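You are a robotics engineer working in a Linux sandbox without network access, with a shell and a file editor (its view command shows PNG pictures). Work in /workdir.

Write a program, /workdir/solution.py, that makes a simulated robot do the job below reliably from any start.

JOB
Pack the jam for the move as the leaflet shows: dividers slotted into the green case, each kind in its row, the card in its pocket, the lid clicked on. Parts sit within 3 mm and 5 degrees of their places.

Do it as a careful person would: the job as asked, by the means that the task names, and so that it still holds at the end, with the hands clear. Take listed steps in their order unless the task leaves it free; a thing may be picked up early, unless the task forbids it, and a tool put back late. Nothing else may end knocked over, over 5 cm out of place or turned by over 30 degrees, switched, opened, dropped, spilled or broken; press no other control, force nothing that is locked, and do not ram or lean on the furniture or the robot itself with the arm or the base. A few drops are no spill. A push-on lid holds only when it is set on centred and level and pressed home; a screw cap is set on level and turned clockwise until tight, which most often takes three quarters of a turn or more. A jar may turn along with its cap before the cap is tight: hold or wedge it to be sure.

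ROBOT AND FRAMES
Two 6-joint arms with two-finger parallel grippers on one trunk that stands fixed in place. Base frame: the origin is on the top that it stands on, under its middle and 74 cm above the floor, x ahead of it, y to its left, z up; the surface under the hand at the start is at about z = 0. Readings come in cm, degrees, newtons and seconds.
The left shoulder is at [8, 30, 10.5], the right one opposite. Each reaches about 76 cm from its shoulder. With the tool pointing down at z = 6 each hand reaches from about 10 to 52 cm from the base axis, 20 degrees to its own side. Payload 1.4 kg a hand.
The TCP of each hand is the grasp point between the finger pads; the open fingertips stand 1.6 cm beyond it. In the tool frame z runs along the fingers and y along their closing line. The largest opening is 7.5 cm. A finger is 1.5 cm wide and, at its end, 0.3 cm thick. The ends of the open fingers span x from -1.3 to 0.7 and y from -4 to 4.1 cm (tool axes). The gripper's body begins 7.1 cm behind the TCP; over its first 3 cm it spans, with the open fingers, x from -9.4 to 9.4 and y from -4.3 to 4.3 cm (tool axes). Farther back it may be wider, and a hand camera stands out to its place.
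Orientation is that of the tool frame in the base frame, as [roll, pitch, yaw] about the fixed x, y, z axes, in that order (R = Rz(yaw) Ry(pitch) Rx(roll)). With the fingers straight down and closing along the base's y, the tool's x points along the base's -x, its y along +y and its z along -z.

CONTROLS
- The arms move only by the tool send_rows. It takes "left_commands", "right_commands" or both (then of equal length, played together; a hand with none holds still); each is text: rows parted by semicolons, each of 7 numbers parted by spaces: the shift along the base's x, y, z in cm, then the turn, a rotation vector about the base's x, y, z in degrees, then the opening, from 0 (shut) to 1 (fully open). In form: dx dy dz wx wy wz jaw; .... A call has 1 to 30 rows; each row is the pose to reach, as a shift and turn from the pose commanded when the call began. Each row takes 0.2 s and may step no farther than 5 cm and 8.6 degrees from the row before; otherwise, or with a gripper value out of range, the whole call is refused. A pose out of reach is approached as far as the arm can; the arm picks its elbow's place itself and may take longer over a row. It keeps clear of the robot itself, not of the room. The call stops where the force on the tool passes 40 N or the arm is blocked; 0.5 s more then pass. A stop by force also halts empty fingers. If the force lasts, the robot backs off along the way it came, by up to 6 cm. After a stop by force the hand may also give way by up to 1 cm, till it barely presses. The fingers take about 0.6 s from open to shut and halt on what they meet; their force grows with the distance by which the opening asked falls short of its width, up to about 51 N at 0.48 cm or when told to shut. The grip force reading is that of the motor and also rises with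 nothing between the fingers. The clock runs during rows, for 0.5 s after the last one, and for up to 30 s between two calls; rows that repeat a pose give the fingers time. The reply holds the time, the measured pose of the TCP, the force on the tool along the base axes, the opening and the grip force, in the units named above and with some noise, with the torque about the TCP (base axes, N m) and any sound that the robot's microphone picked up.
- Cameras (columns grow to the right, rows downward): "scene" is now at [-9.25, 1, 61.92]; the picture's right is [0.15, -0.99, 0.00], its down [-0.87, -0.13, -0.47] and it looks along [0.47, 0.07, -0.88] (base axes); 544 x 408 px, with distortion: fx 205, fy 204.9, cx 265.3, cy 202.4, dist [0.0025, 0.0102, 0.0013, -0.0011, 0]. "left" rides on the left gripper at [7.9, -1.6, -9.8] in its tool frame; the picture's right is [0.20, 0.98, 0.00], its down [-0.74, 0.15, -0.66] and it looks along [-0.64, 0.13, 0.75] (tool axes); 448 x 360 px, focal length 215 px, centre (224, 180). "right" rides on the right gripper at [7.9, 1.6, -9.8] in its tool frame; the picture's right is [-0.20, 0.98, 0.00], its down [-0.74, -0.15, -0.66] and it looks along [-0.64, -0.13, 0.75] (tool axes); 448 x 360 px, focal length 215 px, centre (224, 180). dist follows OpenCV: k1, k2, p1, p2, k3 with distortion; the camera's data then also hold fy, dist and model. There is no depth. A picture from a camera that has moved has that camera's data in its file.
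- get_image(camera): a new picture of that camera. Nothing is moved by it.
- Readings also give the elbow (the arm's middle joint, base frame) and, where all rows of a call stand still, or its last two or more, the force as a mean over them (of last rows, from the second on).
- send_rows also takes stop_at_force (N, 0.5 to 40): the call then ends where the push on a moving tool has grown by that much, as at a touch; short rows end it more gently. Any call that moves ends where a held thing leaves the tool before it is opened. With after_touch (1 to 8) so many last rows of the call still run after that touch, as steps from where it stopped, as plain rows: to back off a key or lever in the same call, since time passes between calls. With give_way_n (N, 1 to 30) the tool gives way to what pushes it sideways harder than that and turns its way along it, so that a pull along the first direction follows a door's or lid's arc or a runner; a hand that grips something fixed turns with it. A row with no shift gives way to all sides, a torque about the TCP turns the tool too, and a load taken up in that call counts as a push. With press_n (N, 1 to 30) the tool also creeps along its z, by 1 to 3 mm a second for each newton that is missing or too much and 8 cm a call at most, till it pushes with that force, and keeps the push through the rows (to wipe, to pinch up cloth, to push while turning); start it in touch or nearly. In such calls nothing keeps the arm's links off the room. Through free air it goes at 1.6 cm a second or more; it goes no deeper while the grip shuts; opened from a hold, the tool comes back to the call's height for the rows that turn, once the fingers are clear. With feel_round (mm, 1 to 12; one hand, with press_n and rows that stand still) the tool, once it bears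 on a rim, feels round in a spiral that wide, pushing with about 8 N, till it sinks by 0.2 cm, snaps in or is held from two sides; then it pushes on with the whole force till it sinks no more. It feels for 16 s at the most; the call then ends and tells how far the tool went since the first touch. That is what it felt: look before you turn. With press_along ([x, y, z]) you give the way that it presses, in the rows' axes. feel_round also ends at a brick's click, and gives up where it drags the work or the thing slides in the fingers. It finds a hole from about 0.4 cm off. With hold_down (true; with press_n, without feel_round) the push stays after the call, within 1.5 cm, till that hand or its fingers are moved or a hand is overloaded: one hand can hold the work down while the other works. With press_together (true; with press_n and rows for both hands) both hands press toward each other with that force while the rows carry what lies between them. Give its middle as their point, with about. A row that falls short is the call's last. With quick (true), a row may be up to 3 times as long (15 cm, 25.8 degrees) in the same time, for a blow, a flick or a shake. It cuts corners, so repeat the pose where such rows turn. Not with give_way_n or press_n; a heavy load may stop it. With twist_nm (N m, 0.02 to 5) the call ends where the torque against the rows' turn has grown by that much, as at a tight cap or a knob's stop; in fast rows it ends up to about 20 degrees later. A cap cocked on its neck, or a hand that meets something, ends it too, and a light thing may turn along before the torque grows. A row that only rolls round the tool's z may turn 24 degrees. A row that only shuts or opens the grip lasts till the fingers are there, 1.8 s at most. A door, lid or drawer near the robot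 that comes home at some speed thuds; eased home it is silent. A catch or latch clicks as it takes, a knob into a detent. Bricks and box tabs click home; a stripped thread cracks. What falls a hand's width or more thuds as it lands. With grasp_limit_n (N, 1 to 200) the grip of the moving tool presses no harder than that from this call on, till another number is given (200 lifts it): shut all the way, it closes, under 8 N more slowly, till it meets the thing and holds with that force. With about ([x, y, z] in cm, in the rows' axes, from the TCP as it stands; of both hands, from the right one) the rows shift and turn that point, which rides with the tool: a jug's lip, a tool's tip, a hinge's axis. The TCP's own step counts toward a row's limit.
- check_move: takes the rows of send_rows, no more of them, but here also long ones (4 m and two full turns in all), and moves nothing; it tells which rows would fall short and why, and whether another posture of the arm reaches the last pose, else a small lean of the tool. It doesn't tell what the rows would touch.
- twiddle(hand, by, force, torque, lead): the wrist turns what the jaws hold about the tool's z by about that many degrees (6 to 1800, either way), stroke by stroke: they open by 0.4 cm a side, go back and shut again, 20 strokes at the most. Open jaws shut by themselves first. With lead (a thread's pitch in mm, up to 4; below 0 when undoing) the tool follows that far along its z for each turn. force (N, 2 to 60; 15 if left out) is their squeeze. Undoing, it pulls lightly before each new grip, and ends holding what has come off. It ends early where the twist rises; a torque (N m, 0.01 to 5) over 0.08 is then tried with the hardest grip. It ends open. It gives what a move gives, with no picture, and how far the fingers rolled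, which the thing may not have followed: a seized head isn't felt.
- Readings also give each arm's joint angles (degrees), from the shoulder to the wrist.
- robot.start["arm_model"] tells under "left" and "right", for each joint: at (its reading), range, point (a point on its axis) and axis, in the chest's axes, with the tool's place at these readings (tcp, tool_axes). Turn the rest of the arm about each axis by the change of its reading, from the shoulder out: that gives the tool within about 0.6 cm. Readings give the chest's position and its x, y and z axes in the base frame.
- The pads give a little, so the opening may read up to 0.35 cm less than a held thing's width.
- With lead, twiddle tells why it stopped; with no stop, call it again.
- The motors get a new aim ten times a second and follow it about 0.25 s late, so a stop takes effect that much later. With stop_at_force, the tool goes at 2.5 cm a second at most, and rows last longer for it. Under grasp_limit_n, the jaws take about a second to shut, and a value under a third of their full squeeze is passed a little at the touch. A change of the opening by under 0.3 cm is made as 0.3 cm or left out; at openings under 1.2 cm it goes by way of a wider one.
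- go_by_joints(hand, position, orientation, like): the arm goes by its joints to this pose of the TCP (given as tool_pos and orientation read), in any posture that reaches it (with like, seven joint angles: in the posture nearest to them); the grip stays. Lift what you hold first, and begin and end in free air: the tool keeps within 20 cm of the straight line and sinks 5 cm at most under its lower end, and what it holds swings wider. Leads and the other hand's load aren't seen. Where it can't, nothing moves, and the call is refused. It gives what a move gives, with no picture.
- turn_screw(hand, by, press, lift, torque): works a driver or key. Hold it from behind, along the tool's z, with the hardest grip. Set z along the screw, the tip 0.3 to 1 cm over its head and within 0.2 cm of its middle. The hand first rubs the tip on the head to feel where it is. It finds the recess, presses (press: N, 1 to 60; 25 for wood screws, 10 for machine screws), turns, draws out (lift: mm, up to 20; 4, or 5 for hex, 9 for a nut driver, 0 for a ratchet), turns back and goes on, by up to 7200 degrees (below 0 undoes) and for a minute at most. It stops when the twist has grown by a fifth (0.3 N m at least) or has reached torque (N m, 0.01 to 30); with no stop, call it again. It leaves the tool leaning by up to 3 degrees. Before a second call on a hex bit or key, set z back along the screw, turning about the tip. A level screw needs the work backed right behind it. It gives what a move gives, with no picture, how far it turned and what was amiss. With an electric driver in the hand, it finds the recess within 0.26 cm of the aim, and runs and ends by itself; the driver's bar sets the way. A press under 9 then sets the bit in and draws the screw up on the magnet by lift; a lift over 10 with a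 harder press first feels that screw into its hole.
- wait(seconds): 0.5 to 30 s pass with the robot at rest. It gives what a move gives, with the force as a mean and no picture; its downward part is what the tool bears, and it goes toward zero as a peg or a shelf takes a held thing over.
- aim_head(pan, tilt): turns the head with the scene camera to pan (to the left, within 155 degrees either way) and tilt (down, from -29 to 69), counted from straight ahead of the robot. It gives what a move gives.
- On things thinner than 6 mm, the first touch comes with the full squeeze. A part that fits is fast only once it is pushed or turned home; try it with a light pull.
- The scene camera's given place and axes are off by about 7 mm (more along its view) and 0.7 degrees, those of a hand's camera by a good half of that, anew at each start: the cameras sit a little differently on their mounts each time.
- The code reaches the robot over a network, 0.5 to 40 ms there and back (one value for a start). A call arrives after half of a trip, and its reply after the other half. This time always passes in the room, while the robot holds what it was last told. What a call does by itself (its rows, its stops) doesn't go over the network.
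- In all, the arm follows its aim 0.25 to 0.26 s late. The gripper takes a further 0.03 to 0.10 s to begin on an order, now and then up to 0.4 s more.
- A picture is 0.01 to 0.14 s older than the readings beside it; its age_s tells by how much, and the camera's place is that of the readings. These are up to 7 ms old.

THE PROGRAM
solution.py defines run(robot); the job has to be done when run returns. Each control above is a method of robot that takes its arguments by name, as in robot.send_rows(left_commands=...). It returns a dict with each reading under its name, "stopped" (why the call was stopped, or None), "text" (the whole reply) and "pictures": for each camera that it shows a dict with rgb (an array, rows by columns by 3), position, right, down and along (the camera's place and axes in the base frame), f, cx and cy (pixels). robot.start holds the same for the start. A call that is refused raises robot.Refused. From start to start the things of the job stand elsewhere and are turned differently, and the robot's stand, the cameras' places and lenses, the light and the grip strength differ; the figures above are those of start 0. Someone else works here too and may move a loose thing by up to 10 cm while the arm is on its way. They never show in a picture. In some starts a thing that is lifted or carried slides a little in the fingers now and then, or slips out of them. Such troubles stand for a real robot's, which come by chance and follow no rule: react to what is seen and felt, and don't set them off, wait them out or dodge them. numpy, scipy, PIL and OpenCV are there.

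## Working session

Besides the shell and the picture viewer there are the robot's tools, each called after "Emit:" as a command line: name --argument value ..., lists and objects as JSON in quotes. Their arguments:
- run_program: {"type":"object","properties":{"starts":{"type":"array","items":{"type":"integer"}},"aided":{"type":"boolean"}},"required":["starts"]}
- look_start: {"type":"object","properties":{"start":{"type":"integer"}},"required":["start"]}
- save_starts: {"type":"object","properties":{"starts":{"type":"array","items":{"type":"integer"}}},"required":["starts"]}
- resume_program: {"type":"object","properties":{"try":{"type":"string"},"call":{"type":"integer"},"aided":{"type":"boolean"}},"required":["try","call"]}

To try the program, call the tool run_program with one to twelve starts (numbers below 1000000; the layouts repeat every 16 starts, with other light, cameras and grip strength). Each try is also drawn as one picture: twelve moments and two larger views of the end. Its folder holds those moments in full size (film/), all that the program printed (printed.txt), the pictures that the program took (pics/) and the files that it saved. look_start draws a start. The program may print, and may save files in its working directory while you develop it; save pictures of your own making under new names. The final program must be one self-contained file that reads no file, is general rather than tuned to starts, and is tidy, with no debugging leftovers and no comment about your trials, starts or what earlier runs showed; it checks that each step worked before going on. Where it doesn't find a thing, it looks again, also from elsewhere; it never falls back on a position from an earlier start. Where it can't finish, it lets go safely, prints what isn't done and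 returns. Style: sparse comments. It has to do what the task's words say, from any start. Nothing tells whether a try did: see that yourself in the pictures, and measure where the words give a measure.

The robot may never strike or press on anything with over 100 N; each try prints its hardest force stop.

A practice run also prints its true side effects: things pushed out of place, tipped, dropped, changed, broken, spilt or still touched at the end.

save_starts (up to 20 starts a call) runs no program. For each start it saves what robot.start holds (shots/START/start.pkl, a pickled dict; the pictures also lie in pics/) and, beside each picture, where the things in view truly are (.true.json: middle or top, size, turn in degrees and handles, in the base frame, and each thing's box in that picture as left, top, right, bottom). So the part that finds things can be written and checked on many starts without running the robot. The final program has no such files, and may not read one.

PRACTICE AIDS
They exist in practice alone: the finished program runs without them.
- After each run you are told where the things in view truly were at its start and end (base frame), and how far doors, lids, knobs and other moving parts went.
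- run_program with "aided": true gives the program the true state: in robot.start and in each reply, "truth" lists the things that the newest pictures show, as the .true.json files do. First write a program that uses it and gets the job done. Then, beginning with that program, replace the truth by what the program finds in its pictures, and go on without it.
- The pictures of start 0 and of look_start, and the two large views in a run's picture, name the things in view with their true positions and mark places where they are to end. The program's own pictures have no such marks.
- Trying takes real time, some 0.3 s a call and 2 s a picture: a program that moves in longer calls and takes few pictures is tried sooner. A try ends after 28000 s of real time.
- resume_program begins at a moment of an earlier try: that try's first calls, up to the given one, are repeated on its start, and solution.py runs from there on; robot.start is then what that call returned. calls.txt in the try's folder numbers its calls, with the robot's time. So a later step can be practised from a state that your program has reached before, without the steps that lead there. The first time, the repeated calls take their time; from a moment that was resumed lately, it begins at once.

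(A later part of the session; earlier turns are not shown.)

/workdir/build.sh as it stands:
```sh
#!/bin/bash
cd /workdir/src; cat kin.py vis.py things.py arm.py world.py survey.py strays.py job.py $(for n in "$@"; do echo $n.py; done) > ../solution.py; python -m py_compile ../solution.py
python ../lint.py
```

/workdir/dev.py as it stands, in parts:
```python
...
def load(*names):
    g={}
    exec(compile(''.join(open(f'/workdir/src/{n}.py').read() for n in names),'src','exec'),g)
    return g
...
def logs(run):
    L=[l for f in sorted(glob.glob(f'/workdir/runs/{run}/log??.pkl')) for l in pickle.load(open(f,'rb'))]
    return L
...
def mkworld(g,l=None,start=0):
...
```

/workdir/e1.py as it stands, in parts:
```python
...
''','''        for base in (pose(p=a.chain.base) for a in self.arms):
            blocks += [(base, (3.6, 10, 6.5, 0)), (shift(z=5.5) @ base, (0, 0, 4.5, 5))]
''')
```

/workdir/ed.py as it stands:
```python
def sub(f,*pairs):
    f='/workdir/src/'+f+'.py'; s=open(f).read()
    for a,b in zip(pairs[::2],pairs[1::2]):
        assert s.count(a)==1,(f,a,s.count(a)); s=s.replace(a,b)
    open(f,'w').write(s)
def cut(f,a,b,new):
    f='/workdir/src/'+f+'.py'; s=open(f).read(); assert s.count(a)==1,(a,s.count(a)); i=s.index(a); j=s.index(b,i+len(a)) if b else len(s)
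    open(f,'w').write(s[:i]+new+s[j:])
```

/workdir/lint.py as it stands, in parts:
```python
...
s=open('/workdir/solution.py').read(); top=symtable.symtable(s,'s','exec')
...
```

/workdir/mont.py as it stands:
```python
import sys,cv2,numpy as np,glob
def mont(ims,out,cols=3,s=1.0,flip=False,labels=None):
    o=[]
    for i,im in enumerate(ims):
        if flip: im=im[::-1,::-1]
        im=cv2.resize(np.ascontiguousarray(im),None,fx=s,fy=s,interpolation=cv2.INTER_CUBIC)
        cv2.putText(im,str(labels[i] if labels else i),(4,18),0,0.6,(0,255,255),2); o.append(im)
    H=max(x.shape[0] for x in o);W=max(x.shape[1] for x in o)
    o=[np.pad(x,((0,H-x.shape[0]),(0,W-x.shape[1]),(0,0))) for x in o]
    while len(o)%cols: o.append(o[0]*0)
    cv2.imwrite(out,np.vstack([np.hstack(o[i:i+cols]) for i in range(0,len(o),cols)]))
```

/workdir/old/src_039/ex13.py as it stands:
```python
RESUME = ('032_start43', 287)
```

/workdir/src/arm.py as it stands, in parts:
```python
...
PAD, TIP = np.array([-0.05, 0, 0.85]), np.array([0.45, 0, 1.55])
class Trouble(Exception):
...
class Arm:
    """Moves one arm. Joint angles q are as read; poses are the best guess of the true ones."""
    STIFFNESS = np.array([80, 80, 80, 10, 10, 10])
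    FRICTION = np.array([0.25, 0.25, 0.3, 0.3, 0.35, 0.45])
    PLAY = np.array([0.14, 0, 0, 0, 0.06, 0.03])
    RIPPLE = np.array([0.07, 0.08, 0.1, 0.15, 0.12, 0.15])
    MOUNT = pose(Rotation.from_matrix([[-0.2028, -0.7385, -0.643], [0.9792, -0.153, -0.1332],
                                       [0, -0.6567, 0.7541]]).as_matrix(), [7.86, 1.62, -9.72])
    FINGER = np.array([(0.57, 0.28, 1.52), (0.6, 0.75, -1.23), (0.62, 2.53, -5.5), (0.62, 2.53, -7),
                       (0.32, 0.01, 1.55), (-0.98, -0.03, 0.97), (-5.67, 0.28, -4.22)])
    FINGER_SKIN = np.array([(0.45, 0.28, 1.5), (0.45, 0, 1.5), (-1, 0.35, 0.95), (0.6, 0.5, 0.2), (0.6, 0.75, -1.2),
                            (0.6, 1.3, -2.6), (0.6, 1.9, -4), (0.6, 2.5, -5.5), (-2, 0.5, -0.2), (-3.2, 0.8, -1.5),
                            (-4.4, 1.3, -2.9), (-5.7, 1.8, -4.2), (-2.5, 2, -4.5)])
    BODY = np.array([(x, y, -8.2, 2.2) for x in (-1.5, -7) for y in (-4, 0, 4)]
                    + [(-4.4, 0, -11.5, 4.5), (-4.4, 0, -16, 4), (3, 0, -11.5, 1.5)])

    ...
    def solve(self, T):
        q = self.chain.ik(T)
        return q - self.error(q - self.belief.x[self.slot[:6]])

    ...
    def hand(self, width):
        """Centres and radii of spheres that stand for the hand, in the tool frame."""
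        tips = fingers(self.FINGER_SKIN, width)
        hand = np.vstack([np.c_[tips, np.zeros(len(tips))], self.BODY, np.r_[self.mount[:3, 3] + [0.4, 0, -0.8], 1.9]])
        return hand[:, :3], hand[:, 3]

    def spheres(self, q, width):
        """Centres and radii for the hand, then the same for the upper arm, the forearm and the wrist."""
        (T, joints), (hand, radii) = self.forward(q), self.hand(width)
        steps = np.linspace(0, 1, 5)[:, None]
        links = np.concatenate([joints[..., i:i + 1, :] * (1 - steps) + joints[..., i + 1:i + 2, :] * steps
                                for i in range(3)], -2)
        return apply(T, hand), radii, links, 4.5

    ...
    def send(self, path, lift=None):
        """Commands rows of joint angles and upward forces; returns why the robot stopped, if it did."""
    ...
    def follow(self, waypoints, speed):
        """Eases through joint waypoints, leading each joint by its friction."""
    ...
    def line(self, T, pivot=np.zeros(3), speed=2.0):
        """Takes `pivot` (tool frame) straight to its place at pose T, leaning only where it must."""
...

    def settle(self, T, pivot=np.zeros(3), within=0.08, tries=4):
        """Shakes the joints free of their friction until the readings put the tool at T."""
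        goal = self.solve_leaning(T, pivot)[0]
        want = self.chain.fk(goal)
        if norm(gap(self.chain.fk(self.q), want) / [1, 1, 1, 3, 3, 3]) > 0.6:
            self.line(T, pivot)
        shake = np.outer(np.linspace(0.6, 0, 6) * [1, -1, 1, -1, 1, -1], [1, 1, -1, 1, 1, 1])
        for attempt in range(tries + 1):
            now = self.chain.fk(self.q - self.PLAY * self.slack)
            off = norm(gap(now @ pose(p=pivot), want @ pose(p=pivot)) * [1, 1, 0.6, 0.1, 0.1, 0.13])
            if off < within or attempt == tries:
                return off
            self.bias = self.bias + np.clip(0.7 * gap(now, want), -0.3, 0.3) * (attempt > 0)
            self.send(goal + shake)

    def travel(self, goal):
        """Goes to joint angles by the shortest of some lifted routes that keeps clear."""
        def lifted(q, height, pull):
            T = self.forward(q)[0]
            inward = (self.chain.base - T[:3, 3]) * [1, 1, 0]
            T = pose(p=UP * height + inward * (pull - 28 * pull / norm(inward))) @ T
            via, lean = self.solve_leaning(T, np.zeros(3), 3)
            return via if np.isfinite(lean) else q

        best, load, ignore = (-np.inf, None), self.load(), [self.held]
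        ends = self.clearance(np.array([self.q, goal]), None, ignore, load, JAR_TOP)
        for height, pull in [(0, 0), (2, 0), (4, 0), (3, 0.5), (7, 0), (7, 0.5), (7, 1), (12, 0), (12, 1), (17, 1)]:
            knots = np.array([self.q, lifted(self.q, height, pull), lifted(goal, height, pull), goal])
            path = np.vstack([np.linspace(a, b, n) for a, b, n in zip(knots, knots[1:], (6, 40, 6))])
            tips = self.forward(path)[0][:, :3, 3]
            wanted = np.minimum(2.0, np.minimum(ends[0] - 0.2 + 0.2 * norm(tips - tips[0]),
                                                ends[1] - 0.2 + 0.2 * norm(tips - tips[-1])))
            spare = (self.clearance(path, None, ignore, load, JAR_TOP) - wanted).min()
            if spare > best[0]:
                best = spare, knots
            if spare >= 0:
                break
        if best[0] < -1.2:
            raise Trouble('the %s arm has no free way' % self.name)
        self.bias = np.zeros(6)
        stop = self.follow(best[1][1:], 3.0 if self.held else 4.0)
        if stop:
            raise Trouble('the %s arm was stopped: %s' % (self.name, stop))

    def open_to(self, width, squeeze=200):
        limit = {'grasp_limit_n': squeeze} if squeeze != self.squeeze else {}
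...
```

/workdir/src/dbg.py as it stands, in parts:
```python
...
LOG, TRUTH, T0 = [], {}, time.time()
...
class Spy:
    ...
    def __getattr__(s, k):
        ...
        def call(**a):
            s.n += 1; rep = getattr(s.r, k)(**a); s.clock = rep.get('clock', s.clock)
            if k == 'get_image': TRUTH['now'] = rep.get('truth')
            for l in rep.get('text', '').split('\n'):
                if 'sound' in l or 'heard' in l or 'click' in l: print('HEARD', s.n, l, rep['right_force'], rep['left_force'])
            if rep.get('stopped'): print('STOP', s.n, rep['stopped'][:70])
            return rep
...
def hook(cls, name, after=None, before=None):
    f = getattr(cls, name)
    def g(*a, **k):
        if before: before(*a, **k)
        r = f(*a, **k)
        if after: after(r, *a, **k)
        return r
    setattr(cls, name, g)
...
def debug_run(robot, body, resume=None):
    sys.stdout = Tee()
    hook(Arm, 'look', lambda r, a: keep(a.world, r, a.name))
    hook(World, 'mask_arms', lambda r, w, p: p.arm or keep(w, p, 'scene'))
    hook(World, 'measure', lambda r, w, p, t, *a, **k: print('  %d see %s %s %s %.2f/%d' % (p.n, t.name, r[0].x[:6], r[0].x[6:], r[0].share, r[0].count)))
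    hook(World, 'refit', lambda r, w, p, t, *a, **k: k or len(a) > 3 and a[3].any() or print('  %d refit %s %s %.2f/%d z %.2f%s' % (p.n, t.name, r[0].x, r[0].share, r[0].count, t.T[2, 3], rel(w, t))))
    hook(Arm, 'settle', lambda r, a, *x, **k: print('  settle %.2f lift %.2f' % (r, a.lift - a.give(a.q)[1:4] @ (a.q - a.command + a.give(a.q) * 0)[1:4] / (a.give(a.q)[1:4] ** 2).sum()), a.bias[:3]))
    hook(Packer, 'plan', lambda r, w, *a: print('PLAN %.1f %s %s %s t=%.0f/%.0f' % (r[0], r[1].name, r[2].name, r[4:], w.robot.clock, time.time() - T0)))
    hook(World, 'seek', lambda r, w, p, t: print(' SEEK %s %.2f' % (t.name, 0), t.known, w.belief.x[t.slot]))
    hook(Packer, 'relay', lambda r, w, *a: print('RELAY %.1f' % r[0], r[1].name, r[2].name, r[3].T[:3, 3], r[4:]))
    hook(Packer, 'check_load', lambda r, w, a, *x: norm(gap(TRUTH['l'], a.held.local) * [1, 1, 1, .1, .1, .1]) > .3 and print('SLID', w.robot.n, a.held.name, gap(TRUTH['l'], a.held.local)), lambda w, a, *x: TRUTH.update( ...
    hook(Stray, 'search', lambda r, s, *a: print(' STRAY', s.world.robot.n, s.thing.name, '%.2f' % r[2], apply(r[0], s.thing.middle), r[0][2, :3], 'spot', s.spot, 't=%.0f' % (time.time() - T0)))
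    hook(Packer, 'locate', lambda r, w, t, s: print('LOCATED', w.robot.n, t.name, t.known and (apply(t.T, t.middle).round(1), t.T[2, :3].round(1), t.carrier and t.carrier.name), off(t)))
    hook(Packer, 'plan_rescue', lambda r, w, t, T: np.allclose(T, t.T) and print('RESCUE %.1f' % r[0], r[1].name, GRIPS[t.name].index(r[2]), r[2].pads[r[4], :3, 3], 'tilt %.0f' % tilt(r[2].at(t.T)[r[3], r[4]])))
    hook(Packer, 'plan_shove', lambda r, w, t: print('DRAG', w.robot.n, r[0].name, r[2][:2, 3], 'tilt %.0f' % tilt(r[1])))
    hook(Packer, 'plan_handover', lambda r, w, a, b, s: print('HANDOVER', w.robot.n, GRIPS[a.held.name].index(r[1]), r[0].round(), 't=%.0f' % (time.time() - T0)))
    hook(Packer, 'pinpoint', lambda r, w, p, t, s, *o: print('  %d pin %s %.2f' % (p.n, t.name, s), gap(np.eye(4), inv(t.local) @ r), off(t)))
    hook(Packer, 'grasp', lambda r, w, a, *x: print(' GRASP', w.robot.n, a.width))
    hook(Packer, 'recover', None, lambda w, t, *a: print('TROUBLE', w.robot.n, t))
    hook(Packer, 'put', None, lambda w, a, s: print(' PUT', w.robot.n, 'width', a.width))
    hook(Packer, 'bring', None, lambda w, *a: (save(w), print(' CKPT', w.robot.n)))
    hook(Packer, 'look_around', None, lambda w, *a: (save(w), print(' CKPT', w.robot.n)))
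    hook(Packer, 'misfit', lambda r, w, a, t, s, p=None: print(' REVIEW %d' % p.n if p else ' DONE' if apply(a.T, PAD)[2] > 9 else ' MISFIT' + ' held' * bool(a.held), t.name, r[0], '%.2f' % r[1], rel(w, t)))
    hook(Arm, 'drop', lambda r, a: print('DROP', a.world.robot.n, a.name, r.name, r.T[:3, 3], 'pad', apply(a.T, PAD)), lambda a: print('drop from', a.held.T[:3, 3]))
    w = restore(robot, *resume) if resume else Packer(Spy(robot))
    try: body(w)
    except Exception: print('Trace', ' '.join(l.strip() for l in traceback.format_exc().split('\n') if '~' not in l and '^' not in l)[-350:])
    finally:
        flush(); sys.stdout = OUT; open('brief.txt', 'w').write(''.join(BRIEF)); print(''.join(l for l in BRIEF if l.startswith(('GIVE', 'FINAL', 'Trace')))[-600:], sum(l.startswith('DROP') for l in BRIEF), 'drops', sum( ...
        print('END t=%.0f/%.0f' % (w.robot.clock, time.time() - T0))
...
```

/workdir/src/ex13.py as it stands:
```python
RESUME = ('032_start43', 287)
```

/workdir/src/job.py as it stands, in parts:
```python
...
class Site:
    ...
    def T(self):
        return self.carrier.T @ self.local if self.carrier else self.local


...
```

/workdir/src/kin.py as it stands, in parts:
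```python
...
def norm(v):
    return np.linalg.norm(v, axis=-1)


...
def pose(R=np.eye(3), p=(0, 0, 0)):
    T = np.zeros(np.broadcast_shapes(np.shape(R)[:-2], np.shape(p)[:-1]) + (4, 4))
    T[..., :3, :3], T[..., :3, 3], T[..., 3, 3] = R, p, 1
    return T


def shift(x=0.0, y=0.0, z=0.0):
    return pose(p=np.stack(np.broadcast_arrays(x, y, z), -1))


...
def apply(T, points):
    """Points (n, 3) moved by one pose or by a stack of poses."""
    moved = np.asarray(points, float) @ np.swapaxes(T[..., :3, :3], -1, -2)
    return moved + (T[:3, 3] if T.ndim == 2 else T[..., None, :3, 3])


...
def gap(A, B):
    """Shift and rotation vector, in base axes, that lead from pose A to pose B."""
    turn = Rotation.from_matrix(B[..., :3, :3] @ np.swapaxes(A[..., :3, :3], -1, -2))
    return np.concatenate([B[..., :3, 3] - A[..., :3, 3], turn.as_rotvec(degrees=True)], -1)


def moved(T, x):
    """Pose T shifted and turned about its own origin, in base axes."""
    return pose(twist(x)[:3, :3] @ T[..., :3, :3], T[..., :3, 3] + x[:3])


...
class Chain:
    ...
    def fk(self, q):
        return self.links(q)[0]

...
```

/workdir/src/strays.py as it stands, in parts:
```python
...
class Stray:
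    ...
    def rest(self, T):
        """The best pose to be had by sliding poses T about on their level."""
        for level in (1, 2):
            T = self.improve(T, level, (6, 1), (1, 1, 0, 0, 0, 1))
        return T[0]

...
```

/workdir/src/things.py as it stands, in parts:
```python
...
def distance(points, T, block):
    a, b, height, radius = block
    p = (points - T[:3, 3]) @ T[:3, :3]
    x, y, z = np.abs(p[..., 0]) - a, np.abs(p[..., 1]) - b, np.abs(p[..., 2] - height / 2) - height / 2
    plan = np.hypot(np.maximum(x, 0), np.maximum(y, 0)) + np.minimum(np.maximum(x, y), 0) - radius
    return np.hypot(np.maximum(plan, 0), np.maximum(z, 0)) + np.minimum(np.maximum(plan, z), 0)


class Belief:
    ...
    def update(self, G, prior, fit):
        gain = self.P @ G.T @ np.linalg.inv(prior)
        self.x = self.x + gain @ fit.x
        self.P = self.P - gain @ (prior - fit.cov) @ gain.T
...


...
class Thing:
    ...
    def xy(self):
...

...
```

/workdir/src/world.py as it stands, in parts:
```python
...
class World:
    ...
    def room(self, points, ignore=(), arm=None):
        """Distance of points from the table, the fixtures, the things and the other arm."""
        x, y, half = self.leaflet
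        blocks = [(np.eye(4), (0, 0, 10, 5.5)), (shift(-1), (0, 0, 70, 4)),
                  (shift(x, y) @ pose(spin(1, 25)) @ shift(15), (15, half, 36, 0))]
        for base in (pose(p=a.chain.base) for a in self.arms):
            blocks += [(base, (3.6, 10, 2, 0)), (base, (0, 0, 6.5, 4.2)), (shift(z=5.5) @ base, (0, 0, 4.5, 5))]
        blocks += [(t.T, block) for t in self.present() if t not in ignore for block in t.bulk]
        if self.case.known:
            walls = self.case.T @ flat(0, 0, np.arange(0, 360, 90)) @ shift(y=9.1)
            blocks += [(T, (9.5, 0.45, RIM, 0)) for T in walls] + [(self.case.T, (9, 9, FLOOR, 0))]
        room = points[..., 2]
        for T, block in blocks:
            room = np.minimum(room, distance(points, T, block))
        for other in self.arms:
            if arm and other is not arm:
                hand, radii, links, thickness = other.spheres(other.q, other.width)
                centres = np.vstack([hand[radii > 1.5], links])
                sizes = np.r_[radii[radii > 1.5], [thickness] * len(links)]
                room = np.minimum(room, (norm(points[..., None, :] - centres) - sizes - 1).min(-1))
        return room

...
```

View /workdir/runs/040_start43/film.png

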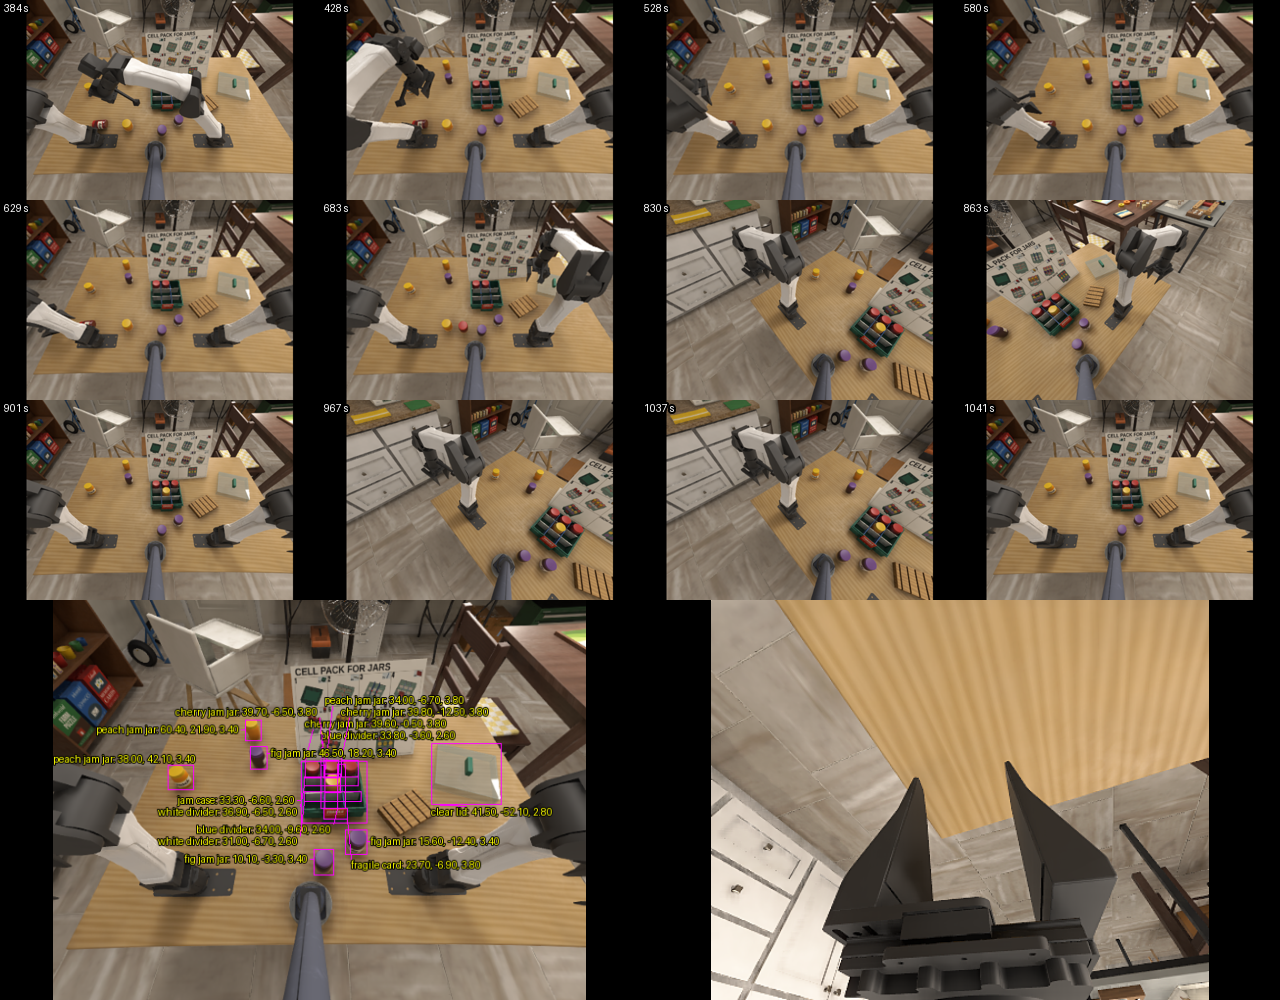

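```bash
cd /workdir && grep -v "refit\|see case\|SURVEY\|see .* jar" runs/040_start43/debug.txt | sed -n '4,110p' | cut -c1-150; grep -rn "out of reach" old/*.py t*.py 2>/dev/null | grep -v solution | head -5 | cut -c1-200
```

```text
 STRAY 312 cherry jar 0.33 [13.37 30.31  2.45] [0. 1. 0.] spot [13.57 30.25] t=68
LOCATED 312 cherry jar (array([13.4, 30.3,  2.4]), array([0., 1., 0.]), 'table') | true [ 0.83 -0.31  0.05] tilt 90/90
 CKPT 312
RESCUE inf left 0 [0.  0.  6.3] tilt 90
DRAG 312 right [-0.48  5.98] tilt 126
  318 pin cherry jar 1.00 [-0.32  0.05  0.34  0.57  0.17 -0.03] | true [ 0.83 -0.31  0.05] tilt 90/90
  settle 0.13 lift 0.06 [0. 0. 0.]
  320 pin cherry jar 0.50 [ 0.24  0.01  0.51  0.31 -0.11  0.02] | true [ 0.55 -0.68  0.03] tilt 90/91
  settle 0.47 lift -0.17 [0. 0. 0.]
 CKPT 324
 STRAY 341 cherry jar 0.25 [12.64 37.17  2.45] [0. 1. 0.] spot [12.9  37.15] t=148
LOCATED 341 cherry jar (array([12.6, 37.2,  2.4]), array([0., 1., 0.]), 'table') | true [ 1.16 -0.47 -0.05] tilt 90/90
 CKPT 341
RESCUE 5.3 left 2 [0. 0. 3.] tilt 155
  345 pin cherry jar 1.00 [ 0.37 -0.05  0.19 -0.48 -2.15  0.05] | true [ 1.16 -0.47 -0.05] tilt 90/90
  settle 0.16 lift -0.07 [0. 0. 0.]
  347 pin cherry jar 0.50 [-0.07 -0.11  0.06 -0.25  0.24  0.01] | true [ 1.43 -0.63 -0.03] tilt 90/90
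  settle 0.05 lift -0.35 [0. 0. 0.]
  349 pin cherry jar 0.30 [ 0.   -0.06  0.02 -0.04 -0.09  0.  ] | true [ 1.38 -0.69  0.07] tilt 90/89
  settle 1.40 lift 0.00 [0. 0. 0.]
TROUBLE 353 the fingers do not get to the cherry jar
 CKPT 353
 STRAY 369 cherry jar 0.25 [12.71 37.19  2.45] [0. 1. 0.] spot [12.42 37.41] t=208
LOCATED 369 cherry jar (array([12.7, 37.2,  2.4]), array([0., 1., 0.]), 'table') | true [ 1.09 -0.49 -0.05] tilt 90/90
 CKPT 369
RESCUE 11.3 left 2 [0. 0. 3.] tilt 155
  373 pin cherry jar 1.00 [ 0.52 -0.06  0.18 -0.93 -4.35  0.05] | true [ 1.09 -0.49 -0.05] tilt 90/90
  settle 0.09 lift 0.10 [0. 0. 0.]
  375 pin cherry jar 0.50 [ 0.01 -0.06  0.03  0.2  -0.12  0.02] | true [ 1.38 -0.62 -0.05] tilt 90/89
  settle 0.15 lift -0.91 [0. 0. 0.]
  377 pin cherry jar 0.30 [ 0.   -0.06  0.01 -0.22 -0.03  0.  ] | true [ 1.39 -0.65  0.02] tilt 90/89
  settle 1.64 lift 0.00 [0. 0. 0.]
TROUBLE 381 the fingers do not get to the cherry jar
 CKPT 381
 STRAY 397 cherry jar 0.26 [12.64 37.2   2.45] [0. 1. 0.] spot [12.41 37.37] t=263
LOCATED 397 cherry jar (array([12.6, 37.2,  2.4]), array([0., 1., 0.]), 'table') | true [ 1.16 -0.5  -0.05] tilt 90/90
 CKPT 397
RESCUE 14.9 left 0 [0.  0.  6.3] tilt 145
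  401 pin cherry jar 1.00 [ 0.53 -0.36  0.07 -1.42 -2.98 -0.  ] | true [ 1.16 -0.5  -0.05] tilt 90/90
  settle 0.18 lift -0.06 [0. 0. 0.]
  403 pin cherry jar 0.50 [-0.08 -0.09  0.01 -0.07  0.   -0.  ] | true [ 1.52 -0.51  0.22] tilt 90/89
  settle 0.13 lift -0.15 [0. 0. 0.]
  405 pin cherry jar 0.30 [ 0.03  0.25  0.03  0.47 -0.36 -0.  ] | true [ 1.45 -0.53  0.3 ] tilt 90/89
  settle 0.08 lift -0.02 [0. 0. 0.]
  407 pin cherry jar 0.15 [-0.06 -0.03 -0.05 -0.08  0.2  -0.  ] | true [ 1.46 -0.55  0.08] tilt 90/89
  settle 0.10 lift -0.02 [0. 0. 0.]
 GRASP 409 4.35
TROUBLE 410 the left arm is at the end of its reach
 CKPT 410
 CKPT 417
 PUT 417 width 4.35
  settle 0.58 lift 3.67 [ 0.1  -0.16 -0.3 ]
 CKPT 426
PLAN 0.9 right cherry jar (np.int64(5), np.int64(5)) t=672/336
  settle 0.01 lift -1.29 [0. 0. 0.]
  settle 0.11 lift 0.32 [0. 0. 0.]
 GRASP 438 4.39
 PUT 440 width 4.39
  settle 0.15 lift 2.25 [0. 0. 0.]
  settle 0.07 lift 1.60 [ 0.05 -0.03  0.11]
  settle 0.05 lift 1.60 [ 0.05 -0.03  0.11]
  settle 0.05 lift 1.60 [ 0.05 -0.03  0.11]
 MISFIT held cherry jar [ 0.05 -0.05  0.   -0.    0.    0.  ] 0.88  | true [6.01 5.8  3.8 ] err [ 0.07 -0.04  0.02] yaw 0.0 tilt 1.0/0.2
 MISFIT cherry jar [ 0.04 -0.14  0.    0.01  0.01  0.  ] 0.86  | true [6.01 5.8  3.8 ] err [ 0.11 -0.1   0.  ] yaw 0.0 tilt 0.0/0.0
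 DONE cherry jar [ 0.05 -0.16 -0.    0.   -0.    0.  ] 0.89  | true [6.01 5.8  3.8 ] err [ 0.11 -0.1   0.  ] yaw 0.0 tilt 0.0/0.0
 CKPT 457
PLAN 0.8 left peach jar (np.int64(2), np.int64(5)) t=713/387
  settle 1.01 lift -6.33 [-0.3   0.3   0.11]
  settle 0.84 lift -8.24 [-0.37  0.6  -0.19]
TROUBLE 472 the fingers do not get down to the peach jar
 CKPT 472
 CKPT 480
PLAN 0.9 right peach jar (np.int64(5), np.int64(6)) t=748/423
  settle 0.13 lift 0.66 [0. 0. 0.]
  settle 0.13 lift 0.76 [0. 0. 0.]
 GRASP 490 4.39
 PUT 492 width 4.39
  settle 0.20 lift 2.42 [0. 0. 0.]
  settle 0.09 lift 1.68 [0.06 0.02 0.14]
  settle 0.08 lift 1.68 [0.06 0.02 0.14]
  settle 0.02 lift 1.50 [0.06 0.02 0.14]
 MISFIT held peach jar [ 0.03 -0.26 -0.    0.    0.01 -0.  ] 0.99  | true [ 0.11 -0.3   3.8 ] err [ 0.09 -0.03  0.02] yaw 0.0 tilt 1.0/0.4
  settle 0.10 lift 1.26 [0.07 0.09 0.21]
 MISFIT held peach jar [0.04 0.08 0.   0.01 0.01 0.  ] 0.99  | true [0.11 0.1  3.8 ] err [0.12 0.01 0.05] yaw 0.0 tilt 0.0/0.2
 MISFIT peach jar [0.04 0.03 0.   0.01 0.01 0.  ] 0.92  | true [0.11 0.1  3.8 ] err [0.11 0.1  0.  ] yaw 0.0 tilt 0.0/0.0
 DONE peach jar [ 0.06  0.04 -0.   -0.01  0.    0.  ] 0.94  | true [0.11 0.1  3.8 ] err [0.11 0.1  0.  ] yaw 0.0 tilt 0.0/0.0
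 CKPT 514
PLAN 1.5 left peach jar (np.int64(20), np.int64(5)) t=794/483
  settle 1.19 lift -1.16 [-0.3   0.3   0.14]
  settle 0.91 lift -1.16 [-0.52  0.6   0.13]
TROUBLE 530 the fingers do not get down to the peach jar
 CKPT 530
 CKPT 539
PLAN 1.7 left peach jar (np.int64(8), np.int64(5)) t=833/520
  settle 0.98 lift 0.77 [-0.3  0.3  0.1]
  settle 0.74 lift 0.72 [-0.44  0.6   0.17]
TROUBLE 552 the fingers do not get down to the peach jar
 CKPT 552
 CKPT 560
PLAN 2.1 left peach jar (np.int64(23), np.int64(8)) t=864/551
  settle 0.97 lift -11.73 [-0.3   0.3   0.09]
  settle 0.79 lift -9.90 [-0.48  0.6   0.09]
TROUBLE 574 the fingers do not get down to the peach jar
 CKPT 574
 CKPT 583
PLAN 4.7 left peach jar (np.int64(23), np.int64(5)) t=901/588
  settle 1.04 lift -6.09 [-0.3  0.3  0.1]
```

```bash
cd /workdir && python - <<'EOF'
from ed import *
sub('arm',"""    RIPPLE = np.array([0.07, 0.08, 0.1, 0.15, 0.12, 0.15])
""","""    RIPPLE = np.array([0.07, 0.08, 0.1, 0.15, 0.12, 0.15])
    SHAKE = np.outer(np.linspace(0.6, 0, 6) * [1, -1, 1, -1, 1, -1], [1, 1, -1, 1, 1, 1])
""",
"""        if norm(gap(self.chain.fk(self.q), want) / [1, 1, 1, 3, 3, 3]) > 0.6:
            self.line(T, pivot)
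        shake = np.outer(np.linspace(0.6, 0, 6) * [1, -1, 1, -1, 1, -1], [1, 1, -1, 1, 1, 1])
""","""        if self.short_of(goal):
            self.line(T, pivot)
""",
"self.send(goal + shake)","self.send(goal + self.SHAKE)",
"""    def settle(self, T""","""    def short_of(self, q):
        return norm(gap(self.chain.fk(self.q), self.chain.fk(q)) / [1, 1, 1, 3, 3, 3]) > 0.6

    def realign(self):
        \"\"\"After a stop the robot's own aim is uncertain; in free air it is where the shaken arm comes to rest.\"\"\"
        if self.short_of(self.command) and not self.send(self.command + self.SHAKE):
            self.aim = moved(self.aim, gap(self.chain.fk(self.command), self.chain.fk(self.q)))
            self.follow([self.command], 1.0)

    def settle(self, T""",
"""            raise Trouble('the %s arm was stopped: %s' % (self.name, stop))
""","""            raise Trouble('the %s arm was stopped: %s' % (self.name, stop))
        self.realign()
""")
sub('dbg',"""            if rep.get('stopped'): print""","""            for key in rep:
                if 'out of reach' in key: print('SHORT', s.n, key[:150], str(rep[key])[:200])
            if rep.get('stopped'): print""",
"""    hook(Packer, 'relay',""","""    def res(a): return gap(a.chain.fk(a.command), a.chain.fk(a.q))
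    hook(Arm, 'realign', lambda r, a: TRUTH['n'] != a.world.robot.n and print('REALIGN', TRUTH['n'], a.name, TRUTH['res'], res(a)), lambda a: (TRUTH.update(n=a.world.robot.n, res=res(a)), print('  arrive %s %.2f' % (a.name, norm(res(a) / [1, 1, 1, 3, 3, 3])))))
    hook(Packer, 'relay',""")
EOF
sed -n '338,345p' runs/040_start43/calls.txt; ls runs/040_start43 | tr '\n' ' '; echo "RESUME = ('040_start43', 341)" > src/ex13.py; ./build.sh dbg ex6 ex13
```

```text
338 513.3 s send_rows
339 513.4 s get_image
340 515.9 s send_rows
341 516.0 s get_image
342 525.0 s send_rows
343 528.4 s send_rows
344 531.8 s send_rows
345 531.8 s get_image
brief.txt calls.txt ckpt_287.pkl ckpt_312.pkl ckpt_324.pkl ckpt_341.pkl ckpt_353.pkl ckpt_369.pkl ckpt_381.pkl ckpt_397.pkl ckpt_410.pkl ckpt_417.pkl ckpt_426.pkl ckpt_457.pkl ckpt_472.pkl ckpt_480.pkl ckpt_514.pkl ckpt_530.pkl ckpt_539.pkl ckpt_552.pkl ckpt_560.pkl ckpt_574.pkl ckpt_583.pkl ckpt_596.pkl ckpt_604.pkl ckpt_618.pkl ckpt_627.pkl ckpt_640.pkl ckpt_648.pkl debug.txt film film.png log00.pkl log01.pkl log02.pkl pics printed.txt solution.py ATTR? w sum 288
```

Emit:
resume_program --try "040_start43" --call 341 --aided true

```text
start 43: the program ran to its end; ended at 1218 s after 461 calls; force stops 0; side effects: none; picture: runs/041_start43/film.png
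truly, at the start (base frame, cm): jam case middle [33.3, -6.6, 2.6], turned -89.0 degrees; white divider middle [23.4, -24.2, 3.0], turned -151.0 degrees; blue divider middle [26.3, -29.4, 3.0], turned -151.0 degrees; white divider middle [24.8, -26.8, 3.0], turned -151.0 degrees; blue divider middle [27.7, -32.0, 3.0], turned -151.0 degrees; fragile card middle [29.2, -34.6, 4.2], turned -151.0 degrees; cherry jam jar middle [36.4, 12.1, 3.4], turned -40.0 degrees; cherry jam jar middle [14.9, 24.0, 3.4], turned -59.0 degrees; cherry jam jar middle [20.2, 11.1, 3.4], turned -88.0 degrees; peach jam jar middle [60.4, 21.9, 3.4], turned 152.0 degrees; peach jam jar middle [42.1, 37.3, 3.4], turned -63.0 degrees; peach jam jar middle [13.1, 14.8, 3.4], turned 89.0 degrees; fig jam jar middle [46.5, 18.2, 3.4], turned 43.0 degrees; fig jam jar middle [15.6, -12.4, 3.4], turned -104.0 degrees; fig jam jar middle [10.1, -3.3, 3.4], turned 77.0 degrees; clear lid middle [41.5, -52.1, 2.8], turned -19.0 degrees
truly, at the end (base frame, cm): jam case middle [33.3, -6.6, 2.6], turned -89.0 degrees; white divider middle [36.8, -6.5, 2.6], turned -88.0 degrees; blue divider middle [34.0, -9.6, 2.6], turned -178.0 degrees; white divider middle [31.0, -6.7, 2.6], turned -89.0 degrees; blue divider middle [33.8, -3.6, 2.6], turned -178.0 degrees; fragile card middle [23.7, -6.9, 3.8], turned -88.0 degrees; cherry jam jar middle [39.6, -0.5, 3.8], turned -52.0 degrees; cherry jam jar middle [39.9, -12.4, 3.8], turned 104.0 degrees; cherry jam jar middle [39.7, -6.5, 3.8], turned -116.0 degrees; peach jam jar middle [34.1, -12.4, 3.8], turned 125.0 degrees; peach jam jar middle [34.0, -6.8, 3.8], turned -177.0 degrees; peach jam jar middle [33.7, -0.7, 3.8], turned 61.0 degrees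; fig jam jar middle [27.9, -0.8, 3.8], turned 15.0 degrees; fig jam jar middle [28.0, -6.9, 3.8], turned -116.0 degrees; fig jam jar middle [28.2, -12.7, 3.8], turned 50.0 degrees; clear lid middle [33.9, -6.6, 7.2], turned 92.0 degrees
FINAL  w6 b8 w8 b6 f16 cj13 cj1 cj10 pj13 pj23 pj10 fj1 fj21 fj14 c1
 1 drops 4 troubles
END t=1218/977
```

```bash
cd /workdir && cut -c1-330 runs/041_start43/brief.txt; grep "arrive" runs/041_start43/debug.txt | awk '{printf "%s%s ", substr($2,1,1), $3}'
```

```text
RESCUE 5.3 left 2 [0. 0. 3.] tilt 155
SHORT 350 left hand out of reach, approached as far as the arm can row 2 (row 2: the arm would meet the robot's body; short by 1.0 cm and 1.0 degrees)
SHORT 351 left hand out of reach, approached as far as the arm can row 1 (row 1: the arm would meet the robot's body; short by 1.7 cm and 1.0 degrees)
SHORT 352 left hand out of reach, approached as far as the arm can row 1 (row 1: the arm would meet the robot's body; short by 2.2 cm and 1.0 degrees)
TROUBLE 353 the fingers do not get to the cherry jar
LOCATED 369 cherry jar (array([12.7, 37.2,  2.4]), array([0., 1., 0.]), 'table') | true [ 1.07 -0.51 -0.05] tilt 90/90
RESCUE 11.3 left 2 [0. 0. 3.] tilt 155
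SHORT 378 left hand out of reach, approached as far as the arm can row 1 (row 1: the arm would meet the robot's body; short by 0.6 cm and 1.0 degrees)
SHORT 379 left hand out of reach, approached as far as the arm can row 1 (row 1: the arm would meet the robot's body; short by 1.8 cm and 1.0 degrees)
SHORT 380 left hand out of reach, approached as far as the arm can row 1 (row 1: the arm would meet the robot's body; short by 2.3 cm and 2.0 degrees)
TROUBLE 381 the fingers do not get to the cherry jar
LOCATED 397 cherry jar (array([12.7, 37.2,  2.4]), array([0., 1., 0.]), 'table') | true [ 1.12 -0.48 -0.05] tilt 90/90
RESCUE 14.9 left 0 [0.  0.  6.3] tilt 145
TROUBLE 411 the left arm is at the end of its reach
SHORT 421 left hand out of reach, approached as far as the arm can row 9 (row 9: the arm would meet the robot's body; short by 0.4 cm and 0.0 degrees)
SHORT 425 left hand out of reach, approached as far as the arm can row 1 (row 1: the arm would meet the robot's body; short by 0.7 cm and 2.0 degrees)
REALIGN 429 left [ 0.66 -1.35 -0.05  4.93  1.72  0.18] [ 0.03 -0.11 -0.08  0.17  0.21  0.21]
STOP 473 stopped in row 1 (left hand): the held thing left the tool; the comman
drop from [37.31 42.84  8.35]
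DROP 474 left peach jar [37.29 42.84  0.  ] pad [37.28 42.84 14.61]
TROUBLE 474 the peach jar slipped out of the fingers
LOCATED 491 peach jar (array([40.2, 48.4,  2.4]), array([0., 1., 0.]), 'table') | true [ 1.09 -0.85  0.05] tilt 90/90
RESCUE 4.4 left 2 [0. 0. 3.] tilt 170
HANDOVER 505 0 [-58. -34. 116.  40.  -2.  44.] t=412
SLID 781 lid [-0.02  0.01  0.41 -0.02 -0.07 -0.03]
HEARD 788 heard: snap [-1.1, -0.3, 25.5] [-0.2, 0.2, -0.9]
FINAL  w6 b8 w8 b6 f16 cj13 cj1 cj10 pj13 pj23 pj10 fj1 fj21 fj14 c1
l0.25 l0.46 l0.31 l0.31 l0.25 l0.30 l0.27 l0.45 l0.29 l0.34 l0.21 l0.29 l0.30 l0.38 l0.58 l2.30 r0.16 r0.19 r0.27 l0.22 l0.27 l0.15 l0.22 l0.31 l0.24 l0.23 l0.37 l0.39 r0.31 l0.21 r0.23 r0.39 r0.33 r0.35 r0.59 r0.46 l0.40 l0.26 l0.22 r0.31 r0.29 r0.40 l0.28 l0.33 l0.22 r0.19 r0.46 r0.36 r0.22 r0.34 r0.42 r0.41 r0.35 r0.30 r0.27 r0.32 r0.46 
```

```bash
cd /workdir && cat > t65.py <<'EOF'
from dev import *
import pickle
g=load('kin','vis','things','arm','world','survey','strays','job'); globals().update({k:g[k] for k in ('shift','pose','spin','apply','tilt','inv','norm','distance','PAD')})
L=logs('041_start43')
def show(w,a,T):
    q=a.solve(T); hand,r,links,th=a.spheres(q,a.width); base=pose(p=a.chain.base)
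    out=''
    for name,B,blk in (('tall',base,(3.6,10,6.5,0)),('low',base,(3.6,10,2,0)),('house',base,(0,0,6.5,4.2)),('sh',shift(z=5.5)@base,(0,0,4.5,5)),('trunk',np.eye(4),(0,0,10,5.5))):
        d=distance(hand,B,blk)-r; out+=' %s %.1f@%s'%(name,d.min(),hand[d.argmin()].round(0))
    print('  tcp',T[:3,3].round(1),'z',T[:3,2].round(2),out)
for l in L:
    if l['n'] in (349,377,405,407):
        w=mkworld(g,l,43); a=w.arms[0]; print(l['n']); show(w,a,a.T); show(w,a,a.T@shift(z=1.3))
for n in (418,427,426,428):
    try: d=pickle.load(open(f'runs/041_start43/ckpt_{n}.pkl','rb'))
    except: continue
    w=mkworld(g,None,43); all_=w.things+w.arms
    for o,v in zip(all_+[w,w.belief],d['objs']):
        for k,x in v.items(): setattr(o,k,(all_+[g['Table']])[x[1]] if isinstance(x,tuple) and len(x)==2 and isinstance(x[0],str) else x)
    a=w.arms[0]; print('ckpt',n,[j.xy.round(1) for j in w.jars[:3]]); show(w,a,a.T); show(w,a,shift(z=6.3-apply(a.T,PAD)[2])@a.T)
EOF
python t65.py; ls runs/041_start43 | grep ckpt_4 | tr '\n' ' '; cat runs/03[0-3]*/brief.txt | grep -c "do not get"; grep -l "do not get" runs/03[0-3]*/brief.txt
```

```text
349
  tcp [13.5 38.3  6.3] z [-0.22 -0.34 -0.91]  tall -0.0@[10. 39.  6.] low 4.0@[10. 37.  6.] house 3.8@[10. 37.  6.] sh 3.0@[10. 37.  6.] trunk 32.4@[19. 34. 18.]
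  tcp [13.2 37.9  5.2] z [-0.22 -0.34 -0.91]  tall -0.4@[ 9. 40.  6.] low 2.8@[10. 37.  5.] house 3.3@[ 9. 37.  5.] sh 2.6@[ 9. 37.  5.] trunk 31.6@[18. 34. 17.]
377
  tcp [13.4 38.5  6.3] z [-0.21 -0.35 -0.91]  tall -0.1@[10. 39.  6.] low 3.9@[10. 37.  6.] house 3.9@[10. 37.  6.] sh 3.1@[10. 37.  6.] trunk 32.6@[19. 34. 18.]
  tcp [13.2 38.   5.1] z [-0.21 -0.35 -0.91]  tall -0.4@[ 9. 40.  6.] low 2.7@[10. 37.  5.] house 3.4@[ 9. 37.  5.] sh 2.7@[ 9. 37.  5.] trunk 31.9@[18. 34. 17.]
ckpt 418 [array([39.6, -5.9]), array([39.4,  0.1]), array([25. , 40.9])]
  tcp [27.  42.1 13.7] z [ 0.  0. -1.]  tall 17.2@[25. 44. 12.] low 19.2@[25. 44. 12.] house 19.0@[20. 36. 24.] sh 15.7@[20. 36. 24.] trunk 36.9@[20. 36. 24.]
  tcp [27.  42.1  7.1] z [ 0.  0. -1.]  tall 13.4@[20. 36. 17.] low 16.7@[25. 44.  6.] house 13.9@[20. 36. 17.] sh 11.1@[20. 36. 17.] trunk 35.0@[20. 36. 17.]
ckpt 427 [array([39.6, -5.9]), array([39.4,  0.1]), array([12.,  6.])]
  tcp [12.2  5.8 10.1] z [ 0.22 -0.81 -0.54]  tall 0.8@[ 7. 18.  9.] low 4.9@[ 7. 18.  9.] house 6.0@[ 7. 18.  9.] sh 5.0@[ 7. 18.  9.] trunk 4.9@[10.  4. 10.]
  tcp [12.2  5.8  6.7] z [ 0.22 -0.81 -0.54]  tall -0.1@[ 7. 18.  5.] low 1.7@[ 7. 18.  5.] house 5.8@[ 7. 18.  5.] sh 5.0@[ 7. 18.  5.] trunk 4.6@[ 9.  4. 10.]
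ckpt_411.pkl ckpt_418.pkl ckpt_427.pkl ckpt_460.pkl ckpt_474.pkl ckpt_491.pkl 0
```

```bash
cd /workdir && python - <<'EOF'
from ed import *
sub('world',"blocks += [(base, (3.6, 10, 2, 0)), (base, (0, 0, 6.5, 4.2)), (shift(z=5.5) @ base, (0, 0, 4.5, 5))]",
"blocks += [(base, (3.6, 10, 6.5, 0)), (shift(z=5.5) @ base, (0, 0, 4.5, 5))]")
EOF
diff -r src old/src_039 | grep -v dbg | head -70; ./build.sh dbg ex6
```

```text
diff -r src/arm.py old/src_039/arm.py
30d29
<     SHAKE = np.outer(np.linspace(0.6, 0, 6) * [1, -1, 1, -1, 1, -1], [1, 1, -1, 1, 1, 1])
197,205d195
<     def short_of(self, q):
<         return norm(gap(self.chain.fk(self.q), self.chain.fk(q)) / [1, 1, 1, 3, 3, 3]) > 0.6
< 
<     def realign(self):
<         """After a stop the robot's own aim is uncertain; in free air it is where the shaken arm comes to rest."""
<         if self.short_of(self.command) and not self.send(self.command + self.SHAKE):
<             self.aim = moved(self.aim, gap(self.chain.fk(self.command), self.chain.fk(self.q)))
<             self.follow([self.command], 1.0)
< 
210c200
<         if self.short_of(goal):
---
>         if norm(gap(self.chain.fk(self.q), want) / [1, 1, 1, 3, 3, 3]) > 0.6:
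211a202
>         shake = np.outer(np.linspace(0.6, 0, 6) * [1, -1, 1, -1, 1, -1], [1, 1, -1, 1, 1, 1])
218c209
<             self.send(goal + self.SHAKE)
---
>             self.send(goal + shake)
248d238
<         self.realign()
36,37d35
<             for key in rep:
<                 if 'out of reach' in key: print('SHORT', s.n, key[:150], str(rep[key])[:200])
88,89d85
<     def res(a): return gap(a.chain.fk(a.command), a.chain.fk(a.q))
<     hook(Arm, 'realign', lambda r, a: TRUTH['n'] != a.world.robot.n and print('REALIGN', TRUTH['n'], a.name, TRUTH['res'], res(a)), lambda a: (TRUTH.update(n=a.world.robot.n, res=res(a)), print('  arrive %s %.2f' % (a.name, norm(res(a) / [1, 1, 1, 3, 3, 3])))))
diff -r src/ex13.py old/src_039/ex13.py
1c1
< RESUME = ('040_start43', 341)
---
> RESUME = ('032_start43', 287)
diff -r src/job.py old/src_039/job.py
216c216
<             behind, onward = (((middle - apply(thing.T, thing.hull)) @ way).max() + 1) * jar, np.inf
---
>             behind, onward = (((middle - apply(thing.T, thing.skin)) @ way).max() + 1) * jar, np.inf
diff -r src/survey.py old/src_039/survey.py
77c77
<                 points = apply(inv(pic.T) @ thing.T, thing.hull)
---
>                 points = apply(inv(pic.T) @ thing.T, np.vstack([skin(block) for block in thing.bulk]))
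diff -r src/things.py old/src_039/things.py
99,100c99
<         self.skin, self.hull = skin(self.bulk[0]), np.vstack([skin(block) for block in self.bulk])
<         self.middle = UP * self.bulk[-1][2] / 2
---
>         self.skin, self.middle = skin(self.bulk[0]), UP * self.bulk[-1][2] / 2
ATTR? w sum 288
```

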